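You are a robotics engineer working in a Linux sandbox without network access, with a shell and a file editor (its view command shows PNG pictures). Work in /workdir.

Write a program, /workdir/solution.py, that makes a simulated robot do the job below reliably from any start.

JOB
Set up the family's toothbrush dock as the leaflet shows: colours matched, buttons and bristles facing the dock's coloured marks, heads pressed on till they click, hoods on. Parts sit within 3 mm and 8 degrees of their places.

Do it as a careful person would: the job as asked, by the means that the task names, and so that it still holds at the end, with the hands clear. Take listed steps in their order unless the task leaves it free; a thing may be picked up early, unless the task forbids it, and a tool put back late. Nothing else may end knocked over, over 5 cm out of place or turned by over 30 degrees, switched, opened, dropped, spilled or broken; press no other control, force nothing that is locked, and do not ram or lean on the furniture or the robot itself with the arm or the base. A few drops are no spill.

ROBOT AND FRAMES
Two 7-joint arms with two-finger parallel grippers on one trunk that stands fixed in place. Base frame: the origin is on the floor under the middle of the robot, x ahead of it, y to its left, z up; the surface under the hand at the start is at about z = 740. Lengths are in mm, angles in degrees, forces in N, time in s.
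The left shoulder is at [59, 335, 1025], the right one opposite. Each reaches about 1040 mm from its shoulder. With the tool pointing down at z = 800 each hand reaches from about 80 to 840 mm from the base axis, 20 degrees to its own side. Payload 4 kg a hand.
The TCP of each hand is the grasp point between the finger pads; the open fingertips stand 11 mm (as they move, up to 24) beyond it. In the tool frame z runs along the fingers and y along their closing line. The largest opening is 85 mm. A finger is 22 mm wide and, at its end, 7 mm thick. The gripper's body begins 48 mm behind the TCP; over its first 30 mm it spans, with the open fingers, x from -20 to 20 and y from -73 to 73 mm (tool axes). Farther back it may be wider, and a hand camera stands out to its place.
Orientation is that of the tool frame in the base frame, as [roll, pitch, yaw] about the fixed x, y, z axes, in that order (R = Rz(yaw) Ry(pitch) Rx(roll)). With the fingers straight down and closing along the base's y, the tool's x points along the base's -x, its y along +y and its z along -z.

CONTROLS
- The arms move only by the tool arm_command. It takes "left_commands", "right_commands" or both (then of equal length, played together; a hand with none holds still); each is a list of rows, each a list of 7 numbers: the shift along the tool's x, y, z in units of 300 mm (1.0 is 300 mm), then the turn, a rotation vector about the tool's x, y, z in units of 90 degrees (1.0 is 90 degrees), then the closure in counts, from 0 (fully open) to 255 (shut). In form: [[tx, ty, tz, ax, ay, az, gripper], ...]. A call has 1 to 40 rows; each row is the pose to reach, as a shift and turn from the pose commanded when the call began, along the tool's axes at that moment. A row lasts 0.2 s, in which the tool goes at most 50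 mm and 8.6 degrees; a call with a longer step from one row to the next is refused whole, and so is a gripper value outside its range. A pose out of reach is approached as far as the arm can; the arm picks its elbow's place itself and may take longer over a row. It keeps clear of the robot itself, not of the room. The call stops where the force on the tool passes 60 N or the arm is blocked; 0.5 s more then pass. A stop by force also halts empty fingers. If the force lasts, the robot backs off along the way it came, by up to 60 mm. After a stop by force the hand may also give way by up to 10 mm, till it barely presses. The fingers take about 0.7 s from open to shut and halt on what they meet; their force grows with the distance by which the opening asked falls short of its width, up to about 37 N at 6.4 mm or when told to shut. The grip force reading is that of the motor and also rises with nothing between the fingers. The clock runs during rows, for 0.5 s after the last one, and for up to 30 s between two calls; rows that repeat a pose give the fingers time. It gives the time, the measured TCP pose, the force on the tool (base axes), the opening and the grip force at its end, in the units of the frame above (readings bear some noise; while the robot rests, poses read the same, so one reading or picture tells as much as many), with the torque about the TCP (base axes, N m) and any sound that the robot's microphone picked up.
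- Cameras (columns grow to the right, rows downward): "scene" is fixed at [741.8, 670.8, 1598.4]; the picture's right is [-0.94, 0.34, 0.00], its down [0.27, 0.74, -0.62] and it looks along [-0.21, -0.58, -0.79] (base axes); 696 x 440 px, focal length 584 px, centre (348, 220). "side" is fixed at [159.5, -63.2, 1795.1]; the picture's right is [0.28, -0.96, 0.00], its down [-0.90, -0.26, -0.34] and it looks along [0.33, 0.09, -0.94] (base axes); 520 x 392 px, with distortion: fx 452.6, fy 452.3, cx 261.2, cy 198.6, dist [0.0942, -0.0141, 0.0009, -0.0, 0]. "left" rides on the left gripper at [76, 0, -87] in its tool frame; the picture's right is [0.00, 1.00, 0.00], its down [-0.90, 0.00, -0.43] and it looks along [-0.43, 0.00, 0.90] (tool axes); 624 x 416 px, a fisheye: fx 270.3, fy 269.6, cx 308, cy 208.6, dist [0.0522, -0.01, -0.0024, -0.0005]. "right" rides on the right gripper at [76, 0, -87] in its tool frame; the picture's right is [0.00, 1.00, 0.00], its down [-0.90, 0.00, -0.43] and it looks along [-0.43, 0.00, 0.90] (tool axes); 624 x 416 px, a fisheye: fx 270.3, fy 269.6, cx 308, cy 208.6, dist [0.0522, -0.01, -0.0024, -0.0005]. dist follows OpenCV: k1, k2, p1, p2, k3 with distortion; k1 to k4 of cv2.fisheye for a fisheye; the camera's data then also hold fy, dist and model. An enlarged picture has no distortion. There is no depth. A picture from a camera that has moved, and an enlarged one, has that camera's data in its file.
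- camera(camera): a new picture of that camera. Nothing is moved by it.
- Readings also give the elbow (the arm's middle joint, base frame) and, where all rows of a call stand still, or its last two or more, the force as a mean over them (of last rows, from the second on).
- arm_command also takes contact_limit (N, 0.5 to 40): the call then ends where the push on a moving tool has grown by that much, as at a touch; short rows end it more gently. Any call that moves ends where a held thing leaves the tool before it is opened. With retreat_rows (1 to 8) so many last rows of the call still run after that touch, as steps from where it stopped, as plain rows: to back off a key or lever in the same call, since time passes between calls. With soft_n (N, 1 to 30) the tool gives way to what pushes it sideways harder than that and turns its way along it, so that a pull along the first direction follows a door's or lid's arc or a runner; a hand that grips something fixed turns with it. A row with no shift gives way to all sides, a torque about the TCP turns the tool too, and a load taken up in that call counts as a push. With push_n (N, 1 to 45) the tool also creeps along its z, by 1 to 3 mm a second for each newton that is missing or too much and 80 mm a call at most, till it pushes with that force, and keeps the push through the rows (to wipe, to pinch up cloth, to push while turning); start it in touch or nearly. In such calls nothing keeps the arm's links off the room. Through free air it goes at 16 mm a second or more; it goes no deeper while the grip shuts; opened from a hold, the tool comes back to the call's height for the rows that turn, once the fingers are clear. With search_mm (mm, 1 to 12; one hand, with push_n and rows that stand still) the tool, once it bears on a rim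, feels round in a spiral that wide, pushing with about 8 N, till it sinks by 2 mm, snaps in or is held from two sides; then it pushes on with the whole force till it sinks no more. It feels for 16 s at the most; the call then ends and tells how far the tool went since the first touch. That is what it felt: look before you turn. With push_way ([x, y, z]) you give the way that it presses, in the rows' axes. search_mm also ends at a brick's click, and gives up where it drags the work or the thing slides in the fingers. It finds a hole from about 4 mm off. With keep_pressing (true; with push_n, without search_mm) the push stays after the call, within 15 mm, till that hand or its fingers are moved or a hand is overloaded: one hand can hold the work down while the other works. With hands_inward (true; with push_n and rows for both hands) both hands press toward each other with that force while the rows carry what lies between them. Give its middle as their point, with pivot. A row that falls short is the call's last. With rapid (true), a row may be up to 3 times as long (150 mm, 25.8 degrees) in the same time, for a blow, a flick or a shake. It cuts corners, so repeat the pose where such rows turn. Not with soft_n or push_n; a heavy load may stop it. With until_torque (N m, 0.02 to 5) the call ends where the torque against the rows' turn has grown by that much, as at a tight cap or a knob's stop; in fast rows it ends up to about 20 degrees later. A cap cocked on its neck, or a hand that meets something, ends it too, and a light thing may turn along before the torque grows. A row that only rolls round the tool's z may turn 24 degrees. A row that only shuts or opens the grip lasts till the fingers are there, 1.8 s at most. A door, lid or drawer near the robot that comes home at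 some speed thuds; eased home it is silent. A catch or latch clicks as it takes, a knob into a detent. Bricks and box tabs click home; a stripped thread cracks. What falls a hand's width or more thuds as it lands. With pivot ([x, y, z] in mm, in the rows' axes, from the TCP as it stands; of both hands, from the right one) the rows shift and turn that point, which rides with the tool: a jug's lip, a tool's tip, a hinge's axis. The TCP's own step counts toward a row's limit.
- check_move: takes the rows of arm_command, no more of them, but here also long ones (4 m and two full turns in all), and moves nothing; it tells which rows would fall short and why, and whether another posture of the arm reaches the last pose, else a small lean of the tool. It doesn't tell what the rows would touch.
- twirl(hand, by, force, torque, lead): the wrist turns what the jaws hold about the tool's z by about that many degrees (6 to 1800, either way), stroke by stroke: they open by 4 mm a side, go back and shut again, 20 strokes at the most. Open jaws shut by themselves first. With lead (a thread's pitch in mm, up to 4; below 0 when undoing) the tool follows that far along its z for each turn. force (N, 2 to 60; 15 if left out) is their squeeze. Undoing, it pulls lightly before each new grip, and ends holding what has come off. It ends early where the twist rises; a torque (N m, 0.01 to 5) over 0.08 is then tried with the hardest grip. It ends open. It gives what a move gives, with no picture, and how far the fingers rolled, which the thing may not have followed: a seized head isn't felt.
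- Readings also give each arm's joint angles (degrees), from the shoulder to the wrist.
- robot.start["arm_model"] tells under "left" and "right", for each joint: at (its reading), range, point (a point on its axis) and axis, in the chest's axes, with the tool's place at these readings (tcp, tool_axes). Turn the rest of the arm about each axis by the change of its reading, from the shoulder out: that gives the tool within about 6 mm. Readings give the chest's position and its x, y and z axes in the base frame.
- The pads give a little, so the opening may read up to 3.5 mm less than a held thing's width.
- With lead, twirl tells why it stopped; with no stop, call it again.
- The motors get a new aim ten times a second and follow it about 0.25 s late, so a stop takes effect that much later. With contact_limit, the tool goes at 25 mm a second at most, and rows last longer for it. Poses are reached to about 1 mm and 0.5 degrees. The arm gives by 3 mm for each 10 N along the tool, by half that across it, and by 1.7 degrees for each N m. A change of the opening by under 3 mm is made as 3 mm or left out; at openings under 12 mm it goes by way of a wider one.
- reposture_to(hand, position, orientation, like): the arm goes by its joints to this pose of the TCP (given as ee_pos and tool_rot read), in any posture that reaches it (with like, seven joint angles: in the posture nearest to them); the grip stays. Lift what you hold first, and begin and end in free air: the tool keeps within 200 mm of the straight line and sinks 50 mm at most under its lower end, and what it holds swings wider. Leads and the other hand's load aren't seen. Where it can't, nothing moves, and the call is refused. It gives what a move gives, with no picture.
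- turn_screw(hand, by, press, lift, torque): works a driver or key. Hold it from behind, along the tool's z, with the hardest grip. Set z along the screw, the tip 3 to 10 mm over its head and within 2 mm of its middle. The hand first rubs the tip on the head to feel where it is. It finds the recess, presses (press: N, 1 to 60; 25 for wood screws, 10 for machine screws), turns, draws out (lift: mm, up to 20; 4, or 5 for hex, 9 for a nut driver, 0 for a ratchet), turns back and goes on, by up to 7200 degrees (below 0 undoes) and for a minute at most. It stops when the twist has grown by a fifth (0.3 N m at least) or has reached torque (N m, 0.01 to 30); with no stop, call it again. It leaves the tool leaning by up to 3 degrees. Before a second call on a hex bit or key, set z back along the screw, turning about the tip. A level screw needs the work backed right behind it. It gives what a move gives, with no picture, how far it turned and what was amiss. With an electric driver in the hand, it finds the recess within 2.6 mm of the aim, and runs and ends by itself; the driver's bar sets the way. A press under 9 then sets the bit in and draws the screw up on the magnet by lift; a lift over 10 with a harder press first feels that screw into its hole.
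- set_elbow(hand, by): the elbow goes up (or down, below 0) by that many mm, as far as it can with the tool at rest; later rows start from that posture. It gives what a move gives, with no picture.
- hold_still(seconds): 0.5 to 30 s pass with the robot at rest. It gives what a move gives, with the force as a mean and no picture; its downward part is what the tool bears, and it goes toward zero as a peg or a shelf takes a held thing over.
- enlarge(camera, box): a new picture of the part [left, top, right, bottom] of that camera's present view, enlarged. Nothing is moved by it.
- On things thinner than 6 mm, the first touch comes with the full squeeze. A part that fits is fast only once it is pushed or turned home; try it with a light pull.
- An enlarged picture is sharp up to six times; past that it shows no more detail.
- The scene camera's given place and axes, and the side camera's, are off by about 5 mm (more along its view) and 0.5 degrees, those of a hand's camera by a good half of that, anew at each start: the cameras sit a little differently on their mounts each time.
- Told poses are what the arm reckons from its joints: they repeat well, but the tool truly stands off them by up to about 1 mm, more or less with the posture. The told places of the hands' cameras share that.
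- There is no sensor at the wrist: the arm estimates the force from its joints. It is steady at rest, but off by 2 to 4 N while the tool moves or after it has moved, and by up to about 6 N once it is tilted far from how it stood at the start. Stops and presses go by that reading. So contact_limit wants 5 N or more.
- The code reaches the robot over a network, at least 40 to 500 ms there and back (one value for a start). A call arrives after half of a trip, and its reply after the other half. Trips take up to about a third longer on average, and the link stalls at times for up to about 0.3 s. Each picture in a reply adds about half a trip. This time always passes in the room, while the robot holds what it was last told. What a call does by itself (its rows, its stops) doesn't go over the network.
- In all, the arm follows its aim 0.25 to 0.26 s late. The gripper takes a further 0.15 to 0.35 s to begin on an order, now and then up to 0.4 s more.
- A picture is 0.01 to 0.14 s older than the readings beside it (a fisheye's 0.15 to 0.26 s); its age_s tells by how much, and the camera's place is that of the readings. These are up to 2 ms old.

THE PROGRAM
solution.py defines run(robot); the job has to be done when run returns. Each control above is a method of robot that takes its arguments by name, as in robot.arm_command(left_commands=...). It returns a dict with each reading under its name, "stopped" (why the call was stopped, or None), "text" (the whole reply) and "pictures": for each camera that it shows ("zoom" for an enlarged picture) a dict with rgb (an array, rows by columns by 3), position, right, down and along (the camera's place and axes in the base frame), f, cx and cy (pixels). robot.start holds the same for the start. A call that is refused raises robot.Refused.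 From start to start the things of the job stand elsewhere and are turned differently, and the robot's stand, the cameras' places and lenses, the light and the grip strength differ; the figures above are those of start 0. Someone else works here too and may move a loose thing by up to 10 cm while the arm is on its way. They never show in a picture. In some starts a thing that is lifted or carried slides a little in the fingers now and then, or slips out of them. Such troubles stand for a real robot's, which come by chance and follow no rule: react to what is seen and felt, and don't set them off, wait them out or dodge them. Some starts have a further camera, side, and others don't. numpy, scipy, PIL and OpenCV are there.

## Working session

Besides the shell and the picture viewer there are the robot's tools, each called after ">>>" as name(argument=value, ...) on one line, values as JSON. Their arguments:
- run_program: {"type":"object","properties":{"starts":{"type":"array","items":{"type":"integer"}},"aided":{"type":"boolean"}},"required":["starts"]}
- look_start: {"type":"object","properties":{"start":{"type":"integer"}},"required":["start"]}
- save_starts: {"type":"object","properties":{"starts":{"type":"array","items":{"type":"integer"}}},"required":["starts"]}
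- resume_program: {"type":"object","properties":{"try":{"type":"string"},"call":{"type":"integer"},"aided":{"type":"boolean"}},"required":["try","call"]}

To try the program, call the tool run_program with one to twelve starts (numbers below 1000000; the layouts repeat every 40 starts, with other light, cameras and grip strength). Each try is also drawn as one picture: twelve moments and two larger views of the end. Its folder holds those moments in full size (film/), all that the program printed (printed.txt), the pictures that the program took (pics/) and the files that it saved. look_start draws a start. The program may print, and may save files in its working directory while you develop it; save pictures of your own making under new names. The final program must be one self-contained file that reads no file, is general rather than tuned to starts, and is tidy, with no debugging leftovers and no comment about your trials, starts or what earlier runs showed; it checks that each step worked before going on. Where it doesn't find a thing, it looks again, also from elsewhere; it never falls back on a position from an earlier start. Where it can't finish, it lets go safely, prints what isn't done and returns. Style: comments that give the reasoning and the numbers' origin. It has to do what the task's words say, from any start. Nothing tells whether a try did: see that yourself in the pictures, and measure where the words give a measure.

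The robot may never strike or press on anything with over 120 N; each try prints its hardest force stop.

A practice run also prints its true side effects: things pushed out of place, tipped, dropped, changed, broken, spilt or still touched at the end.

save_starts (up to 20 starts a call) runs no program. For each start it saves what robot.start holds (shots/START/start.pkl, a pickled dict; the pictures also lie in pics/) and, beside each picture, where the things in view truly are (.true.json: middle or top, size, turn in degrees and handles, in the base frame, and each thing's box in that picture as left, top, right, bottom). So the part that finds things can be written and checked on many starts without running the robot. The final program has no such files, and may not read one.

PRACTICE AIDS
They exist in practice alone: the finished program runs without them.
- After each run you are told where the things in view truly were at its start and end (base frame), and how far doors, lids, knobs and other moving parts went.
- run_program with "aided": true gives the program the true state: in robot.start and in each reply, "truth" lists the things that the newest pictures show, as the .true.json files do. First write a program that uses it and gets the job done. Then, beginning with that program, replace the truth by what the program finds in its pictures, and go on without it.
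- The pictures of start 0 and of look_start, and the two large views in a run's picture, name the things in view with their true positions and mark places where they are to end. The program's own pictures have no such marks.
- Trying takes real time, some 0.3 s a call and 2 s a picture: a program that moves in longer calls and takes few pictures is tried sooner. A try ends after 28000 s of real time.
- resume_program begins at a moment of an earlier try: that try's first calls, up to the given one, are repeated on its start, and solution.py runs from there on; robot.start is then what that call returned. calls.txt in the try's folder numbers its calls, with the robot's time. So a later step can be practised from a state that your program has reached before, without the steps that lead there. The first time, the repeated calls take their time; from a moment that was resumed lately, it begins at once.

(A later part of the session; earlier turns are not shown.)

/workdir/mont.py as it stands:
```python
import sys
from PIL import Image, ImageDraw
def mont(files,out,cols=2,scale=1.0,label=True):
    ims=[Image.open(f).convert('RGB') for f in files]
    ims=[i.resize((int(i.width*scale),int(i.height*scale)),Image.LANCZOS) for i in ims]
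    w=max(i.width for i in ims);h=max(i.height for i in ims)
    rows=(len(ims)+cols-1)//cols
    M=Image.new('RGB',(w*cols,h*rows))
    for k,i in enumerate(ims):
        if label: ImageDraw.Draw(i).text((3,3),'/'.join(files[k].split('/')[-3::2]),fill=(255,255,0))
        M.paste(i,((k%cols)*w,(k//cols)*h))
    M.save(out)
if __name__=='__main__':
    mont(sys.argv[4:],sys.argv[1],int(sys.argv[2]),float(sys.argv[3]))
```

```bash
cd /workdir && ls runs; ./lg 014_start1 "FILL head" 150 200
```

```text
002_start0
003_start6
004_start0
005_start0
006_start0
007_start0
008_start0
009_start0
010_start0
010_start10
010_start13
010_start17
010_start2
010_start5
010_start6
010_start7
011_start0
012_start0
013_start0
013_start1
014_start0
014_start1
FILL head 45.0 call 382 real 609
  TAKE head (506.0 -274.5 756.0 y82.0 l0.0) right face [270.    0.3  12. ] tilt 10 spare 16 cost 0.4 goal (642.4 -213.7 898.5 y81.5 l0.0)
      #385 r take (472.4 -270.0 881.3 az-8 t10) e[-0.6 -0.1  0. ] w27.2 F[0.8 0.1 0.3] J[ 40  24  40 117 -23  36   6]
    fit83 measure (506.0 -274.5 756.0 y-98.0 l0.0)>(506.2 -274.8 756.2 y-97.4 l0.0) s=0.89
FILL head 45.0 call 386 real 615
  TAKE head (499.1 -324.0 756.0 y82.0 l0.0) right face [270.    0.3  12. ] tilt 10 spare 16 cost 0.4 goal (642.4 -213.7 898.5 y81.5 l0.0)
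      #388 r take (465.9 -319.8 881.0 az-8 t10) e[-0.2 -0.4 -0.3] w27.2 F[ 0.  -0.1 -0.2] J[ 32  23  38 119 -23  35  13]
    fit84 measure (499.1 -324.7 756.0 y-98.0 l0.0)>(499.4 -324.6 756.3 y-97.3 l0.0) s=0.88
FILL head 45.0 call 389 real 618
  TAKE head (485.2 -423.1 756.0 y82.0 l0.0) right face [270.    0.3  12. ] tilt 10 spare 16 cost 0.5 goal (642.4 -213.7 898.5 y81.5 l0.0)
      #392 r take (482.0 -422.9 881.1 az-8 t10) e[ 0.2 -0.3 -0.2] w27.2 F[-0.5  1.3 -0.2] J[ 13  25  35 114 -26  37  30]
    fit85 measure (485.9 -423.1 756.0 y-98.0 l0.0)>(485.9 -423.4 756.3 y-97.3 l0.0) s=0.85
FILL head 45.0 call 393 real 621
  TAKE head (492.1 -373.6 756.0 y82.0 l0.0) right face [270.    0.3  12. ] tilt 10 spare 16 cost 0.5 goal (642.4 -213.7 898.5 y81.5 l0.0)
      #395 r take (488.7 -373.2 881.6 az-8 t10) e[-0.1 -0.1  0.3] w27.2 F[-0.9  1.2  0.1] J[ 22  25  37 115 -26  37  23]
    fit86 measure (492.1 -373.6 756.0 y-98.0 l0.0)>(492.6 -373.7 756.4 y-97.3 l0.0) s=0.87
FILL head 45.0 call 396 real 624
  TAKE head (485.9 -423.4 756.3 y-97.3 l0.0) right face [ 0.  -4.7 15.2] tilt 20 spare 16 cost 1.0 goal (642.4 -213.7 898.5 y81.5 l0.0)
      #399 r take (481.8 -416.1 882.9 az-97 t20) e[-0.2  0.2  0.6] w31.1 F[-0.5  0.7  0. ] J[ 46  48  73 106 -32  56 -61]
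    fit87 measure (485.9 -423.4 756.3 y-97.3 l0.0)>(485.8 -423.8 756.3 y-98.4 l0.1) s=0.93
      #401 r take (482.0 -417.2 862.1 az-98 t20) e[-0.1 -0.6 -0.2] w31.1 F[-0.1  0.5 -0.4] J[ 44  51  72 106 -34  55 -61]
      #402 r take (482.3 -416.9 836.6 az-98 t20) e[ 0.2 -0.3 -0.7] w31.1 F[-0.6  0.7  0.1] J[ 43  53  69 108 -37  51 -60]
    fit88 measure (486.2 -423.8 756.3 y-98.4 l0.0)>(485.9 -423.8 756.5 y-98.3 l0.0) s=0.87
      #404 r grip (482.5 -416.9 837.1 az-98 t20) e w14.8 F[-0.5  0.7  0.3] J[ 44  53  69 108 -37  51 -60]
      #405 r take (482.3 -417.2 862.8 az-98 t20) e[ 0.  -0.4  0.6] w14.8 F[ 0.3  1.2 -1.4] J[ 45  50  72 106 -34  54 -61]
  PUT call 405
      #408 r carry_to_dock (624.0 -232.2 1011.5 az81 t20) e[-0.2  0.2  0.7] w14.8 F[-0.9  1.  -0.1] J[  8  35  16  68 -30  78  93]
      #410 r measure_stack (663.5 -238.0 1010.7 az81 t20) e[-0.3  0.3 -0. ] w14.8 F[-0.5  0.3 -0.1] J[  6  41  16  57 -30  83  91]
    fit89 measure_stack (642.4 -213.2 750.3 y-158.5 l0.0)>(642.6 -213.1 750.4 y-157.7 l0.1) s=0.76
   seat (641.5 -214.0 898.5 y81.5 l0.0)
    fit90 measure_load (659.9 -231.1 930.2 y81.2 l0.2)>(660.6 -231.3 930.1 y80.4 l1.0) s=0.85
    fit91 measure_load (659.9 -231.1 930.2 y81.2 l0.2)>(659.3 -238.4 933.5 y80.7 l7.3) s=0.65
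      #413 r put (646.4 -221.7 1012.2 az82 t21) e[ 0.8 -0.5 -0.7] w14.8 F[-0.5  0.7 -0.8] J[  8  40  17  60 -32  83  92]
      #414 r put (645.5 -220.5 1004.6 az82 t20) e[-0.1  0.7 -0.3] w14.8 F[-0.4  1.3  0. ] J[  8  40  17  61 -31  82  92]
      #415 r put (645.8 -220.9 984.7 az82 t21) e[0.2 0.3 7.8] w14.8 F[-0.6  0.8 10.3] J[  8  40  16  65 -32  78  94]
      #416 r press (647.9 -218.2 977.2 az82 t21) e[ 1.8 -0.2 14.9] w15.1 F[-1.9 -0.7 29. ] J[  8  40  15  66 -32  76  95] HEARD snap
      #417 r grip (648.7 -218.3 976.8 az82 t21) e w24.8 F[-0.4  0.6 -1.4] J[  8  40  15  66 -32  76  94]
      #418 r let_go (645.9 -218.3 983.0 az82 t21) e[ -2.3  -0.1 -22.6] w24.8 F[-1.2  1.3 -0.7] J[  8  40  15  64 -31  78  93]
FILL head -15.0 call 418 real 673
  TAKE head (492.6 -373.7 756.4 y-97.3 l0.0) right face [ 0.  -4.7 15.2] tilt 20 spare 16 cost 1.1 goal (633.6 -273.0 898.5 y81.5 l0.0)
      #422 r take (489.6 -367.0 882.7 az-97 t20) e[ 0.8 -0.3  0.3] w30.8 F[ 0.6 -0.6  0.3] J[ 52  53  77 103 -36  62 -64]
    fit92 measure (492.6 -374.4 756.4 y-97.3 l0.0)>(492.5 -374.5 756.3 y-98.3 l0.1) s=0.92
      #424 r take (488.2 -367.6 862.4 az-98 t20) e[-0.6 -0.2  0.2] w30.8 F[ 0.4 -0.8  0.4] J[ 51  54  76 104 -38  60 -64]
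      #425 r take (489.2 -368.0 837.0 az-98 t20) e[ 0.4 -0.6 -0.2] w30.8 F[ 0.2 -0.7  0. ] J[ 50  56  73 105 -40  57 -64]
    fit93 measure (492.5 -374.1 756.3 y-98.3 l0.0)>(492.5 -374.4 756.6 y-97.6 l0.1) s=0.78
      #427 r grip (489.3 -367.9 837.3 az-98 t20) e w14.8 F[ 0.2 -0.6  0.1] J[ 50  56  73 105 -40  57 -64]
      #428 r take (489.0 -367.7 862.9 az-98 t20) e[-0.1 -0.   0.6] w14.8 F[-1.1 -0.4 -0.6] J[ 51  54  75 104 -37  60 -64]
  PUT call 428
      #431 r carry_to_dock (615.9 -291.7 1010.6 az82 t20) e[ 0.4 -0.4 -0.3] w14.8 F[-1.4  0.6 -0.4] J[  4  35  21  69 -32  81 101]
      #433 r measure_stack (654.7 -297.0 1010.4 az82 t20) e[-0.2  0.3 -0.5] w14.8 F[-0.6  0.3  0.3] J[  2  41  20  58 -33  85  99]
    fit94 measure_stack (633.5 -272.5 749.4 y81.5 l0.0)>(633.4 -272.3 749.0 y81.6 l0.1) s=0.78
   seat (633.0 -273.4 898.1 y81.5 l0.0)
    fit95 measure_load (651.5 -290.7 930.0 y81.6 l0.4)>(652.0 -290.9 929.9 y80.9 l1.0) s=0.85
    fit96 measure_load (651.5 -290.7 930.0 y81.6 l0.4)>(648.3 -310.1 936.6 y82.2 l17.4) s=0.77
      #436 r put (637.5 -279.7 1012.7 az82 t20) e[0.4 0.3 0.1] w14.8 F[-0.5  1.   0.2] J[  5  39  22  62 -34  85  99]
      #437 r put (637.0 -280.1 1004.5 az82 t20) e[-0.1 -0.1 -0.1] w14.8 F[-1.9  0.7 -1.2] J[  5  39  21  64 -34  83 100]
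      #438 r put (637.3 -279.3 984.1 az82 t21) e[0.2 0.7 7.5] w14.8 F[-0.7  0.1 10.1] J[  4  39  20  66 -34  80 102]
      #439 r press (639.0 -277.1 973.1 az82 t21) e[ 1.3 -0.7 11. ] w15.1 F[-2.2  1.  25.3] J[  4  40  20  68 -34  78 103] HEARD snap
      #440 r grip (639.6 -276.9 972.8 az82 t21) e w25.2 F[ 0.2  0.9 -1.2] J[  4  40  20  68 -34  78 102]
      #441 r let_go (638.0 -276.7 986.7 az82 t20) e[ -1.2   0.3 -18.2] w25.2 F[-0.5  0.9 -0.3] J[  4  40  20  65 -33  81 100]
FILL head -75.0 call 441 real 725
  TAKE head (499.4 -324.6 756.3 y-97.3 l0.0) right face [ 0.  -4.7 15.2] tilt 10 spare 16 cost 1.2 goal (624.8 -332.4 898.5 y81.5 l0.0)
      #445 r take (494.8 -320.4 881.2 az-97 t10) e[-0.3  0.6 -0.3] w30.8 F[-0.7 -0.9  0.5] J[ 51  49  74 102 -41  66 -63]
    fit97 measure (499.4 -324.6 756.3 y-97.3 l0.0)>(499.3 -324.5 755.9 y-98.7 l0.0) s=0.86
      #447 r take (494.6 -320.2 861.5 az-99 t10) e[-0.5  0.5  0.3] w31.1 F[ 1.7  0.  -0.2] J[ 50  50  73 104 -43  63 -63]
      #448 r take (495.0 -320.8 836.0 az-99 t10) e[-0.1 -0.1 -0.2] w31.1 F[0.3 0.1 0.5] J[ 49  52  70 105 -46  60 -62]
    fit98 measure (499.3 -324.9 755.9 y-98.7 l0.0)>(499.2 -324.3 754.9 y-98.8 l0.1) s=0.85
      #450 r grip (495.0 -320.9 836.2 az-99 t10) e w14.8 F[0.4 0.1 0.9] J[ 49  52  70 105 -46  60 -62]
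        truth head [ 497 -324  818] y-99 t0
      #451 r take (494.7 -321.3 861.1 az-99 t10) e[-0.3 -0.4 -0. ] w14.8 F[-0.4  0.1 -1. ] J[ 50  50  72 104 -43  63 -63]
  PUT call 451
        truth head [ 576 -317  864] y17 t0
        truth head [ 609 -329  968] y82 t0
      #454 r carry_to_dock (609.5 -332.6 1011.1 az82 t10) e[ 0.2  0.1 -0.5] w14.8 F[-1.   1.  -0.5] J[  4  35  20  67 -21  82  97]
        truth head [ 646 -349  968] y82 t0
      #456 r measure_stack (647.0 -353.1 1011.5 az82 t10) e[ 0.3  0.3 -0. ] w14.8 F[ 0.1  1.1 -0.1] J[  1  41  19  56 -22  87  97]
    fit99 measure_stack (625.0 -332.0 749.3 y126.5 l0.0)>(625.1 -331.9 750.1 y125.2 l0.1) s=0.74
   seat (624.0 -332.3 899.3 y81.5 l0.0)
    fit100 measure_load (642.5 -349.6 930.4 y81.6 l0.0)>(642.7 -349.2 930.5 y80.2 l0.5) s=0.81
    fit101 measure_load (642.5 -349.6 930.4 y81.6 l0.0)>(642.8 -348.9 931.5 y79.4 l0.2) s=0.81
        truth head [ 628 -332  971] y83 t0
      #459 r put (628.6 -334.8 1014.6 az83 t10) e[0.1 0.6 0.3] w14.8 F[-0.6  2.1  0.1] J[  3  38  19  61 -21  84  97]
        truth head [ 628 -332  963] y83 t0
      #460 r put (628.5 -335.2 1005.9 az83 t10) e[ 0.   0.2 -0.4] w14.8 F[-0.7  1.  -0.4] J[  3  38  19  62 -21  83  98]
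        truth head [ 628 -332  941] y83 t0
      #461 r put (629.0 -335.4 984.2 az83 t10) e[ 0.5 -0.   5.9] w14.8 F[-0.9  1.5  8.9] J[  4  38  20  65 -22  80  99]
        truth head [ 630 -331  935] y83 t1
      #462 r press (630.7 -334.7 977.7 az83 t10) e[ 1.5 -0.7 14.8] w15.1 F[-1.6 -0.3 29.5] J[  4  38  20  66 -22  78  99] HEARD snap
      #463 r grip (630.6 -334.8 977.9 az83 t10) e w24.8 F[ 0.   0.9 -0.1] J[  4  38  19  66 -22  78  99]
      #464 r let_go (628.9 -333.8 984.2 az83 t10) e[ -1.8   0.9 -20.8] w24.8 F[-0.7  0.9  0.1] J[  4  38  19  65 -22  80  98]
FILL head -135.0 call 464 real 780
  TAKE head (506.2 -274.8 756.2 y-97.4 l0.0) right face [180.   -4.7  15.2] tilt 20 spare 16 cost 1.0 goal (616.0 -391.7 898.5 y81.5 l0.0)
      #467 r take (500.5 -282.0 881.9 az83 t20) e[-0.2 -1.3 -0.3] w30.8 F[ 0.6  0.7 -0.1] J[  1  30  12 105 -33  53 115]
    fit102 measure (505.5 -274.8 756.2 y-97.4 l0.0)>(505.7 -274.9 755.8 y-98.7 l0.1) s=0.87
      #469 r take (500.1 -280.3 862.3 az81 t20) e[-0.   0.4  0.6] w30.8 F[-0.8  1.  -0.6] J[  0  31  11 107 -35  48 116]
      #470 r take (500.6 -280.1 837.2 az81 t20) e[0.5 0.6 0.5] w30.8 F[-0.3  0.9 -0.8] J[  0  34  11 108 -38  45 119]
    fit103 measure (505.7 -274.9 755.8 y-98.7 l0.0)>(505.8 -274.9 755.6 y-98.4 l0.1) s=0.87
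      #472 r grip (500.9 -280.0 837.3 az81 t20) e w14.8 F[-0.2  0.9 -0.8] J[  0  34  11 108 -38  45 119]
        truth head [ 503 -275  818] y-99 t1
      #473 r take (499.6 -280.4 862.2 az81 t20) e[-1.  -0.2  0.2] w14.8 F[-0.5  0.  -0.8] J[  1  31  12 107 -36  48 116]
  PUT call 473
        truth head [ 642 -377  979] y142 t1
        truth head [ 642 -380  968] y82 t1
      #476 r carry_to_dock (643.6 -374.3 1011.7 az-99 t20) e[ 0.1  0.5 -0.3] w14.8 F[-0.3 -0.2 -0.3] J[ 29  53  67  53 -28  92 -78]
        truth head [ 603 -374  968] y82 t1
      #478 r measure_stack (604.2 -368.6 1011.8 az-99 t20) e[ 0.3  0.3 -0.2] w14.8 F[-0.2 -0.1 -0.5] J[ 36  49  69  65 -25  87 -77]
    fit104 measure_stack (616.5 -392.8 749.7 y81.5 l0.0)>(616.3 -392.9 749.4 y82.2 l0.2) s=0.75
   seat (615.7 -392.0 898.2 y81.5 l0.0)
    fit105 measure_load (599.0 -374.6 930.4 y81.4 l0.3)>(599.8 -374.7 930.4 y82.0 l0.9) s=0.76
    fit106 measure_load (599.0 -374.6 930.4 y81.4 l0.3)>(603.3 -355.9 937.7 y81.2 l16.8) s=0.76
        truth head [ 619 -392  969] y81 t0
      #481 r put (621.4 -387.4 1013.5 az-99 t20) e[ 0.2 -0.1 -0.2] w14.8 F[-0.2  0.4 -0.6] J[ 30  51  67  59 -26  90 -76]
        truth head [ 619 -392  962] y81 t0
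      #482 r put (621.5 -387.5 1006.0 az-99 t20) e[ 0.3 -0.2  0.3] w14.8 F[-0.7 -0.1  0.6] J[ 31  51  67  60 -26  89 -76]
        truth head [ 619 -393  940] y81 t0
      #483 r put (621.3 -388.0 984.3 az-99 t20) e[ 0.1 -0.7  6.6] w14.8 F[ 0.2  0.3 11.2] J[ 31  52  66  63 -27  86 -76]
        truth teal ring [ 618 -395  893] y2 t1; head [ 621 -396  935] y81 t1
      #484 r press (623.5 -391.6 977.8 az-99 t20) e[ 2.7 -0.8 14.7] w14.8 F[-0.5  0.2  1.5] J[ 32  53  68  64 -28  84 -76] STOP  10 (right hand): the force on the tool changed by as much as was asked;
        truth head [ 619 -392  935] y81 t0
      #485 r grip (623.3 -391.4 977.9 az-99 t20) e w24.8 F[0.2 0.  0.7] J[ 32  53  68  64 -28  84 -76]
      #486 r let_go (622.9 -391.6 1005.1 az-99 t20) e[-0.5 -0.1 -0.2] w24.8 F[1.  0.6 0. ] J[ 31  51  68  61 -27  88 -76]
FILL hood 45.0 call 486 real 830
  TAKE hood (552.8 5.6 740.0 y75.0 l0.0) right face [270.    0.   17.5] tilt 20 spare 16 cost 0.0 goal (647.2 -214.4 947.5 y81.5 l0.0)
      #489 r take (546.7 7.5 818.4 az-15 t20) e[-0.1  0.3 -0.5] w32.8 F[ 0.4  1.2 -0.3] J[ 68  51  43  88 -25  40 -37]
    fit107 measure (551.4 6.3 740.0 y85.0 l0.0)>(551.8 6.0 740.6 y83.2 l0.0) s=0.93
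    fit108 measure (551.4 6.3 740.0 y175.0 l0.0)>(550.4 7.7 740.2 y172.6 l0.0) s=0.47
FILL hood 45.0 call 490 real 836
  TAKE hood (534.2 116.2 740.0 y0.0 l0.0) right face [90.   0.  17.5] tilt 20 spare 16 cost 0.0 goal (647.2 -214.4 947.5 y-98.5 l0.0)
      #493 r take (534.2 109.5 819.3 az90 t20) e[ 0.  -0.5  0.4] w32.8 F[-1.8  1.1 -1.2] J[ 30  51 -10  75 -13  43  63]
    fit109 measure (532.8 116.9 740.0 y170.0 l0.0)>(532.6 116.7 740.4 y171.6 l0.0) s=0.93
    fit110 measure (532.8 116.9 740.0 y-100.0 l0.0)>(532.6 116.6 740.1 y-111.0 l0.0) s=0.19
FILL hood 45.0 call 494 real 842
  TAKE hood (532.6 116.7 740.4 y171.6 l0.0) right face [270.    0.   17.5] tilt 20 spare 16 cost 0.0 goal (647.2 -214.4 947.5 y81.5 l0.0)
      #496 r take (531.9 110.7 820.3 az81 t20) e[0.2 0.  0.9] w32.8 F[0.9 1.  0. ] J[ 32  49  -7  78 -14  39  55]
    fit111 measure (532.6 116.7 740.4 y171.6 l0.0)>(532.8 116.9 740.8 y171.6 l0.0) s=0.95
    fit112 measure (532.6 116.7 740.4 y-98.4 l0.0)>(531.1 115.6 740.6 y-98.5 l0.0) s=0.41
      #498 r take (532.3 111.1 799.7 az81 t20) e[ 0.4  0.3 -0.1] w32.8 F[-1.3  1.  -1. ] J[ 32  51  -7  79 -14  37  56]
      #499 r take (531.9 110.6 775.0 az81 t20) e[ 0.  -0.2  0.3] w32.8 F[-0.6  1.2 -0.4] J[ 32  53  -8  80 -14  34  56]
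    fit113 measure (533.2 116.5 740.8 y171.6 l0.0)>(532.8 117.0 742.0 y171.2 l0.0) s=0.75
      #501 r grip (532.2 110.6 775.0 az82 t20) e w17.6 F[-0.1  1.1 -0.3] J[ 32  53  -8  80 -14  34  57]
        truth bristle hood [533 117 784] y-8 t0
      #502 r take (532.0 110.9 804.4 az82 t20) e[ 0.   0.2 -0.4] w17.6 F[-1.2  0.7 -0.9] J[ 32  51  -7  79 -14  37  56]
  PUT call 502
        truth bristle hood [ 621 -191  996] y-98 t0
      #504 r carry_to_dock (614.3 -190.1 1017.0 az-9 t20) e[ 0.3 -0.9 -0.3] w17.6 F[-0.8  2.3 -0.1] J[ 44  28  41  84 -14  55 -13]
        truth bristle hood [ 614 -229  997] y-98 t0
      #506 r measure_stack (607.5 -228.0 1017.5 az-8 t20) e[-0.6  0.8  0.1] w17.6 F[ 0.   1.1 -1.1] J[ 41  26  40  88 -14  53  -9]
    fit114 measure_stack (642.4 -214.0 750.3 y81.5 l0.0)>(640.6 -212.1 750.0 y81.4 l1.1) s=0.59
   seat (647.5 -216.6 947.0 y81.4 l0.0)
    fit115 measure_load (614.1 -229.3 984.6 y81.5 l0.1)>(614.2 -229.1 984.5 y81.5 l0.7) s=0.97
```

```bash
cd /workdir && grep -n "#484" runs/014_start1/log.txt; ls runs/014_start1 | grep -v "^f[0-9]" | head -50; sed -n 415,419p runs/014_start1/calls.txt | cut -c1-400; ./lg 014_start1 "fit115" 200 190 | grep -v "take (" | tail -n +2 | cut -c1-170 | head -110
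```

```text
544:      #484 r press (623.5 -391.6 977.8 az-99 t20) e[ 2.7 -0.8 14.7] w14.8 F[-0.5  0.2  1.5] J[ 32  53  68  64 -28  84 -76] STOP  10 (right hand): the force on the tool changed by as much as was asked; the commanded pose now  HEARD snap
calls.txt
film
film.png
fits.pkl
log.txt
pics
printed.txt
solution.py
state0057.pkl
state0076.pkl
state0105.pkl
state0132.pkl
state0154.pkl
state0190.pkl
state0218.pkl
state0239.pkl
state0275.pkl
state0299.pkl
state0320.pkl
state0340.pkl
state0361.pkl
state0382.pkl
state0386.pkl
state0389.pkl
state0393.pkl
state0396.pkl
state0418.pkl
state0441.pkl
state0464.pkl
state0486.pkl
state0490.pkl
state0494.pkl
state0513.pkl
state0533.pkl
state0537.pkl
state0556.pkl
state0613.pkl
state0622.pkl
state0643.pkl
state0652.pkl
state0673.pkl
state0682.pkl
415 738.8 s arm_command
416 741.6 s arm_command
417 744.0 s arm_command
418 745.6 s arm_command
419 746.0 s check_move
    fit116 measure_load (614.1 -229.3 984.6 y81.5 l0.1)>(614.1 -229.1 984.0 y81.5 l0.5) s=0.97
        truth bristle hood [ 648 -216  999] y-98 t1
      #509 r put (640.6 -215.2 1019.2 az-8 t21) e[-0.   0.6  0.2] w17.6 F[0.4 0.8 0.6] J[ 39  30  39  81 -16  55  -9]
        truth bristle hood [ 647 -217  990] y-98 t1
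      #510 r put (640.5 -216.2 1010.4 az-8 t21) e[-0.1 -0.4 -0.6] w17.6 F[-0.3  1.2 -0.6] J[ 39  30  39  82 -16  54  -9]
        truth bristle hood [ 648 -216  961] y-98 t1
      #511 r put (641.4 -215.3 981.8 az-8 t21) e[0.8 0.5 3.8] w17.6 F[0.5 0.7 0.3] J[ 39  31  38  86 -17  49  -8] STOP  14 (right hand): the force on the tool changed by 
      #512 r grip (641.4 -215.3 981.8 az-8 t21) e w26.8 F[ 0.6  0.5 -0.1] J[ 39  31  38  86 -17  49  -8]
      #513 r let_go (641.8 -214.9 1007.8 az-8 t21) e[ 0.4  0.4 -0.3] w26.8 F[ 0.   0.6 -0.9] J[ 39  30  38  83 -16  53  -9]
FILL hood -15.0 call 513 real 879
  TAKE hood (551.8 6.0 740.6 y83.2 l0.0) right face [ 0.   0.  20.5] tilt 20 spare 16 cost 0.0 goal (638.4 -273.7 947.5 y81.5 l0.0)
    fit117 measure (551.8 6.0 740.6 y83.2 l0.0)>(551.6 6.1 740.6 y83.2 l0.0) s=0.91
    fit118 measure (551.8 6.0 740.6 y173.2 l0.0)>(553.2 7.4 740.6 y173.4 l0.0) s=0.37
    fit119 measure (551.2 5.7 740.6 y83.2 l0.0)>(551.6 6.2 741.4 y83.6 l0.0) s=0.72
      #521 r grip (550.7 0.6 774.6 az83 t20) e w20.3 F[-0.6  1.1  0.4] J[ 21  50  -7  88 -21  33  75]
        truth bristle hood [552   6 784] y-97 t0
  PUT call 522
        truth bristle hood [ 615 -300  998] y-98 t0
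      #524 r carry_to_dock (613.7 -305.8 1018.3 az82 t20) e[0.4 0.4 0.9] w20.3 F[-1.2  1.4 -0.6] J[-10  34  -3  67 -18  79  93]
        truth bristle hood [ 654 -306  997] y-99 t0
      #526 r measure_stack (653.2 -311.9 1017.2 az81 t20) e[ 0.3  0.1 -0.2] w20.3 F[-1.4  0.5 -0.9] J[-10  40  -3  57 -18  83  91]
    fit120 measure_stack (633.5 -272.5 749.4 y81.5 l0.0)>(632.5 -273.8 749.4 y81.4 l0.8) s=0.72
   seat (638.7 -272.8 947.5 y81.4 l0.0)
    fit121 measure_load (653.8 -305.9 984.2 y81.2 l0.2)>(653.7 -305.9 984.2 y81.1 l0.2) s=0.90
    fit122 measure_load (653.8 -305.9 984.2 y81.2 l0.2)>(653.7 -305.9 984.2 y81.1 l0.3) s=0.91
        truth bristle hood [ 640 -274  999] y-99 t0
      #529 r put (638.6 -279.2 1019.1 az81 t20) e[ 0.6 -0.6 -0.4] w20.3 F[-0.9 -0.1 -1.2] J[ -7  37  -2  62 -19  80  90]
        truth bristle hood [ 639 -273  991] y-98 t1
      #530 r put (637.8 -278.4 1011.5 az82 t21) e[-0.2  0.2  0. ] w20.3 F[-1.   2.  -0.8] J[ -7  38  -2  63 -20  79  90]
        truth bristle hood [ 640 -273  961] y-98 t1
      #531 r put (638.1 -278.0 981.5 az82 t20) e[0.1 0.6 3. ] w20.3 F[-1.1  0.9  3.4] J[ -7  39  -3  66 -20  74  92]
      #532 r grip (638.0 -278.0 981.5 az82 t21) e w30.1 F[-1.   1.4 -0.8] J[ -7  39  -3  66 -20  75  92]
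      #533 r let_go (637.8 -278.2 1005.2 az82 t21) e[-0.3 -0.2 -3.3] w30.1 F[ 0.4  0.7 -1.4] J[ -7  38  -3  64 -19  78  91]
FILL hood -75.0 call 533 real 920
  TAKE hood (591.6 72.6 740.0 y30.0 l0.0) right face [ 0.   0.  20.5] tilt 10 spare 16 cost 0.2 goal (629.5 -333.1 947.5 y81.5 l0.0)
    fit123 measure (590.2 72.6 740.0 y120.0 l0.0)>(590.7 73.1 740.9 y119.7 l0.0) s=0.92
    fit124 measure (590.2 72.6 740.0 y-150.0 l0.0)>(590.0 71.0 740.6 y-150.0 l0.0) s=0.45
FILL hood -75.0 call 537 real 923
  TAKE hood (590.7 73.1 740.9 y119.7 l0.0) right face [270.    0.   17.5] tilt 10 spare 16 cost 0.2 goal (629.5 -333.1 947.5 y81.5 l0.0)
    fit125 measure (590.7 73.1 740.9 y119.7 l0.0)>(590.6 73.1 740.9 y119.8 l0.0) s=0.93
    fit126 measure (590.7 73.1 740.9 y-150.3 l0.0)>(590.3 71.2 741.5 y-149.9 l0.0) s=0.52
    fit127 measure (590.6 73.1 740.9 y119.8 l0.0)>(590.3 73.0 740.0 y119.6 l0.0) s=0.95
      #544 r grip (588.3 71.3 773.7 az30 t10) e w17.6 F[0.4 1.1 0.3] J[ 46  57  17  68 -17  47   3]
        truth bristle hood [591  73 785] y-60 t0
  PUT call 545
        truth bristle hood [ 618 -312 1018] y-99 t0
      #547 r carry_to_dock (614.7 -311.7 1037.5 az-9 t10) e[-0.6 -1.  -0.8] w17.6 F[-0.7  0.6 -0.4] J[ 23  29  34  74 -16  72   2]
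        truth bristle hood [ 613 -350 1018] y-98 t0
      #549 r measure_stack (609.6 -349.9 1038.2 az-8 t10) e[ 0.2  0.4 -0.1] w17.6 F[-0.5  1.2 -0.6] J[ 18  28  34  75 -17  71   6]
    fit128 measure_stack (626.6 -332.0 749.3 y81.5 l0.0)>(623.1 -332.4 748.0 y82.6 l0.9) s=0.62
   seat (630.5 -332.9 946.2 y82.6 l0.0)
    fit129 measure_load (612.2 -350.5 1004.3 y81.6 l0.1)>(612.5 -350.3 1004.4 y81.6 l0.7) s=0.94
    fit130 measure_load (612.2 -350.5 1004.3 y81.6 l0.1)>(612.3 -350.4 1003.6 y81.6 l1.7) s=0.93
        truth bristle hood [ 631 -332  999] y-97 t1
      #552 r put (628.3 -332.7 1019.0 az-7 t9) e[0.1 0.1 0.1] w17.6 F[-0.6  0.5  0. ] J[ 18  32  32  72 -18  71   6]
        truth bristle hood [ 631 -333  991] y-97 t1
      #553 r put (627.8 -332.7 1011.0 az-7 t10) e[-0.4  0.1  0.1] w17.6 F[-1.1  0.4 -1.3] J[ 19  32  32  74 -18  69   6]
        truth bristle hood [ 632 -332  961] y-97 t0
      #554 r put (629.3 -332.7 980.6 az-7 t10) e[1.1 0.1 2.7] w17.6 F[-0.9  1.7  3.6] J[ 18  33  31  78 -19  64   7]
      #555 r grip (629.3 -332.6 980.6 az-7 t10) e w26.8 F[-0.8  1.2 -0.9] J[ 18  33  31  77 -19  65   7]
      #556 r let_go (628.3 -332.4 1003.4 az-7 t10) e[-1.   0.3 -3. ] w26.8 F[-0.3  0.5 -0.8] J[ 18  32  32  75 -18  68   6]
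FILL hood -135.0 call 556 real 962
  TAKE hood (415.2 -155.6 740.0 y60.0 l0.0) right face [270.    0.   17.5] tilt 0 spare 16 cost 0.9 goal (620.7 -392.4 947.5 y81.5 l0.0)
    fit131 measure (415.2 -154.9 740.0 y60.0 l0.0)>(415.1 -155.1 740.4 y62.5 l0.1) s=0.97
    fit132 measure (415.2 -154.9 740.0 y150.0 l0.0)>(414.2 -153.1 740.1 y151.5 l0.0) s=0.43
    fit133 measure (414.7 -155.1 740.4 y62.5 l0.0)>(414.9 -155.1 740.3 y62.8 l0.0) s=0.95
      #564 r grip (415.3 -154.8 772.3 az-28 t-0) e w17.6 F[-1.   1.3  2.6] J[ 43  38  24 116 -30  31 -25]
        truth bristle hood [ 416 -154  783] y62 t0
  PUT call 565
        truth bristle hood [ 610 -369  998] y81 t0
      #567 r carry_to_dock (608.7 -369.7 1016.2 az-8 t0) e[ 0.2  0.7 -0.1] w17.6 F[ 0.1  0.3 -0.4] J[ 11  36  30  65 -17  83   8]
        truth bristle hood [ 603 -409  998] y81 t0
      #569 r measure_stack (602.7 -409.8 1016.2 az-9 t-0) e[ 0.1  0.2 -0.1] w17.6 F[ 0.1  0.9 -0.5] J[  7  36  30  64 -17  84  12]
    fit134 measure_stack (616.9 -391.6 749.7 y81.5 l0.0)>(615.9 -391.6 749.9 y81.0 l0.3) s=0.84
   seat (621.2 -392.0 947.6 y81.0 l0.0)
    fit135 measure_load (602.8 -409.5 984.3 y81.4 l0.3)>(603.3 -409.4 984.6 y80.9 l0.6) s=0.53
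    fit136 measure_load (602.8 -409.5 984.3 y81.4 l0.3)>(601.4 -409.7 979.3 y82.2 l11.7) s=0.89
        truth bristle hood [ 627 -393 1005] y80 t12
      #572 r put (629.3 -393.9 1023.0 az-10 t-12) e[-0.2  0.4  0.6] w17.6 F[-0.9 -0.3 -0.4] J[  0  51  28  34 -22 110   5]
        truth bristle hood [ 626 -393  996] y80 t12
      #573 r put (629.1 -394.2 1014.2 az-10 t-12) e[-0.4  0.1 -0.2] w17.6 F[-0.3  0.2 -0.6] J[  0  51  28  36 -22 108   6]
        truth bristle hood [ 627 -393  984] y80 t12
      #574 r put (629.4 -394.9 1001.6 az-10 t-12) e[-0.1 -0.6 20.2] w17.6 F[-0.7  0.6  1.3] J[  1  51  27  39 -21 106   6] STOP  9 (right hand): the force on the tool cha
        truth bristle hood [ 627 -393 1001] y80 t12
      #575 r put (629.4 -394.5 1019.1 az-10 t-12) e[ 0.   0.4 -0.3] w17.6 F[-1.1  0.3  0. ] J[  0  51  27  35 -21 109   5]
        truth bristle hood [ 600 -368 1003] y80 t12
      #576 r carry_to_dock (603.2 -369.4 1020.6 az-10 t-12) e[0.4 0.4 0.3] w17.6 F[-0.5  0.4 -0.9] J[  4  45  27  47 -20 103   6]
        truth bristle hood [ 594 -408 1003] y80 t12
      #578 r measure_stack (596.7 -409.6 1020.6 az-10 t-12) e[ 0.6 -0.4  0.3] w17.6 F[-0.3 -0.5 -0.8] J[  1  45  27  47 -18 103   9]
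    fit137 measure_stack (616.9 -392.0 749.7 y81.5 l0.0)>(615.7 -391.0 749.4 y80.6 l0.4) s=0.88
   seat (620.9 -392.2 947.1 y80.6 l0.0)
    fit138 measure_load (588.4 -407.4 984.6 y81.3 l0.1)>(588.9 -407.4 985.0 y81.4 l0.1) s=0.82
    fit139 measure_load (588.4 -407.4 984.6 y81.3 l0.1)>(590.9 -407.4 989.2 y80.1 l12.5) s=0.84
      #581 r put (629.4 -394.1 1022.3 az-11 t-12) e[0.6 0.3 0.7] w17.6 F[-0.8  1.4  0.5] J[ -1  51  26  34 -21 109   4]
      #582 r put (628.8 -394.4 1013.3 az-11 t-12) e[-0.   0.  -0.3] w17.6 F[-0.1  0.5 -0.1] J[  0  51  26  37 -21 107   5]
      #583 r put (628.4 -394.3 1000.8 az-11 t-12) e[-0.4  0.1 20.2] w17.6 F[0.5 0.7 0.8] J[  0  51  26  39 -20 105   5] STOP  9 (right hand): the force on the tool change
      #584 r put (628.7 -394.1 1018.6 az-11 t-12) e[ 0.3  0.2 -0. ] w17.6 F[ 0.   0.4 -0.9] J[ -1  51  25  36 -20 108   4]
      #585 r carry_to_dock (602.6 -369.7 1019.9 az-10 t-12) e[ 0.1 -0.  -0. ] w17.6 F[-0.5  0.8 -0.1] J[  4  45  26  47 -18 103   5]
      #587 r measure_stack (595.5 -409.1 1019.9 az-10 t-12) e[-0.2 -0.1 -0. ] w17.6 F[ 0.  -0.1 -0.4] J[  0  44  25  48 -17 102   9]
    fit140 measure_stack (617.3 -392.0 749.7 y81.5 l0.0)>(616.9 -391.4 750.8 y80.8 l0.3) s=0.86
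   seat (621.9 -392.5 948.5 y80.8 l0.0)
    fit141 measure_load (587.5 -407.2 984.2 y81.5 l0.2)>(587.0 -407.2 984.0 y81.8 l0.1) s=0.84
    fit142 measure_load (587.5 -407.2 984.2 y81.5 l0.2)>(589.3 -407.3 988.8 y80.5 l14.0) s=0.87
      #590 r put (631.6 -394.7 1023.7 az-11 t-12) e[0.6 0.2 0.5] w17.6 F[-0.5  1.  -1. ] J[ -1  51  24  34 -20 109   4]
        truth bristle hood [ 629 -393  998] y79 t12
      #591 r put (631.5 -395.0 1015.2 az-11 t-12) e[ 0.5 -0.1 -0. ] w17.6 F[ 0.4 -0.1 -0.7] J[ -1  51  24  36 -19 108   4]
      #592 r put (631.0 -394.9 1001.6 az-11 t-12) e[-0.  -0.  19.4] w17.6 F[0.  0.5 1. ] J[  0  51  24  39 -19 105   5] STOP  9 (right hand): the force on the tool change
      #593 r put (630.9 -395.0 1019.7 az-11 t-12) e[-0.1 -0.1 -0.5] w17.6 F[-0.6  0.1 -1.6] J[ -1  51  24  35 -19 108   4]
      #594 r carry_to_dock (603.2 -369.4 1020.2 az-10 t-12) e[0.3 0.2 0. ] w17.6 F[-0.2  0.6  0.1] J[  3  45  24  47 -17 102   4]
      #596 r measure_stack (596.2 -408.8 1020.1 az-10 t-12) e[ 0.3  0.1 -0.1] w17.6 F[-0.6 -0.1 -0.3] J[  0  44  24  48 -16 102   8]
```

```bash
cd /workdir && grep -B3 -A4 " press (" runs/014_start0/log.txt | cut -c1-260 | grep -v "FILL\|TAKE"
```

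```text
      #316 r put (565.6 10.9 1003.7 az-1 t10) e[-0.3 -0.1  0.5] w12.1 F[-2.2  1.5  0.5] J[ 34  38  -5  62   9  73 -40]
      #317 r put (565.7 11.4 984.0 az-1 t10) e[-0.2  0.4  8.8] w12.1 F[-2.7  1.6  1.3] J[ 33  38  -6  64  10  70 -42] STOP  12 (right hand): the force on the tool changed by as much as was asked; the commanded pose now 
        truth red ring [573  14 893] y-71 t2
      #318 r press (568.4 13.2 981.9 az-1 t11) e[ 1.2  1.7 22. ] w12.1 F[-1.7  0.3  0.3] J[ 33  38  -6  65  10  69 -42] STOP  10 (right hand): the force on the tool changed by as much as was asked; the commanded pose now 
        truth red handle [573  13 834] y-94 t4; red ring [577  15 894] y-70 t4
      #319 r press (576.7 14.9 969.9 az-1 t12) e[ 5.6  1.6 26.3] w12.1 F[-2.1 -2.9 31.4] J[ 34  38  -6  67  11  64 -43] HEARD snap
      #320 r grip (577.1 15.0 969.4 az-1 t12) e w21.6 F[-1.  -0.9  1.6] J[ 34  39  -6  67  11  64 -43]
      #321 r let_go (572.7 13.6 977.5 az-1 t11) e[ -4.1  -1.3 -26. ] w21.6 F[-3.3 -0.9  1.4] J[ 34  39  -6  65  10  68 -42]
--
      #343 r put (564.7 64.7 1005.5 az90 t21) e[0.2 0.3 0.3] w15.2 F[-1.4  1.7 -0.2] J[  8  50 -54  57  25  73  40]
      #344 r put (564.4 65.0 984.8 az90 t21) e[-0.1  0.6  7.6] w15.2 F[-4.1  0.8 10.8] J[  8  51 -54  60  25  70  40]
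        truth yellow ring [572  75 893] y-88 t2
      #345 r press (565.5 69.8 978.0 az90 t21) e[ 1.2  1.9 15.3] w14.7 F[-4.  -0.1 28.6] J[  8  51 -54  62  25  67  40] HEARD snap
      #346 r grip (566.0 69.5 978.4 az90 t21) e w24.9 F[-3.2  0.5 -0.7] J[  8  51 -53  61  25  68  40]
      #347 r let_go (564.4 67.8 981.4 az90 t20) e[ -1.3  -1.9 -23.2] w24.9 F[-3.9 -0.8  0.6] J[  9  51 -53  60  25  70  40]
   check failed left: : row 8, 9,  row 8: the arm would meet the other arm; short by 66.0 mm and 8.0 degrees; no clear posture reaches the last pose from here; it do
--
        truth head [568 132 941] y-91 t1
      #372 r put (565.1 123.8 984.6 az89 t30) e[0.9 0.1 7.4] w14.7 F[-4.3 -0.1  9.4] J[  5  58 -69  62  36  62  33]
        truth pink handle [571 133 834] y-90 t2; pink ring [572 135 893] y32 t2; head [569 137 935] y-91 t2
      #373 r press (565.1 129.7 978.7 az89 t31) e[-0.   2.1 14.8] w14.7 F[-4.5  0.4 28.4] J[  5  59 -70  63  38  61  32] HEARD snap
        truth head [567 130 935] y-90 t1
      #374 r grip (565.1 129.7 978.9 az89 t31) e w24.9 F[-4.4  2.4  2. ] J[  5  59 -70  63  38  61  32]
      #375 r let_go (564.1 127.7 981.6 az89 t30) e[ -1.   -2.  -22.2] w24.9 F[-2.5  0.1 -1.7] J[  6  59 -69  61  37  63  32]
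--
        truth head [568 192 941] y-91 t1
      #403 r put (564.2 183.4 984.1 az90 t31) e[0.  0.6 7.7] w14.7 F[-4.7  0.6  9.3] J[ 13  63 -74  53  45  66  29]
        truth teal ring [571 195 893] y-16 t2; head [568 196 935] y-91 t2
      #404 r press (564.7 188.2 978.1 az90 t32) e[ 0.4  0.9 15. ] w15.2 F[-6.3  0.3 28. ] J[ 13  64 -74  54  46  65  28] HEARD snap
        truth head [567 191 935] y-91 t1
      #405 r grip (565.2 188.9 978.3 az90 t32) e w24.9 F[-5.5  1.6  1.1] J[ 13  64 -74  54  46  65  28]
      #406 r let_go (564.4 186.9 981.0 az89 t30) e[ -0.5  -1.5 -22.6] w24.9 F[-3.3 -0.3  1.1] J[ 14  63 -73  52  45  67  29]
```

```bash
cd /workdir && python3 mont.py /tmp/m.png 4 1 runs/014_start1/f135_0.jpg runs/014_start1/f136_0.jpg runs/014_start1/f138_0.jpg runs/014_start1/f139_0.jpg runs/014_start1/f095_0.jpg runs/014_start1/f096_0.jpg runs/014_start1/f115_0.jpg runs/014_start1/f129_0.jpg
```

```text
(no output)
```

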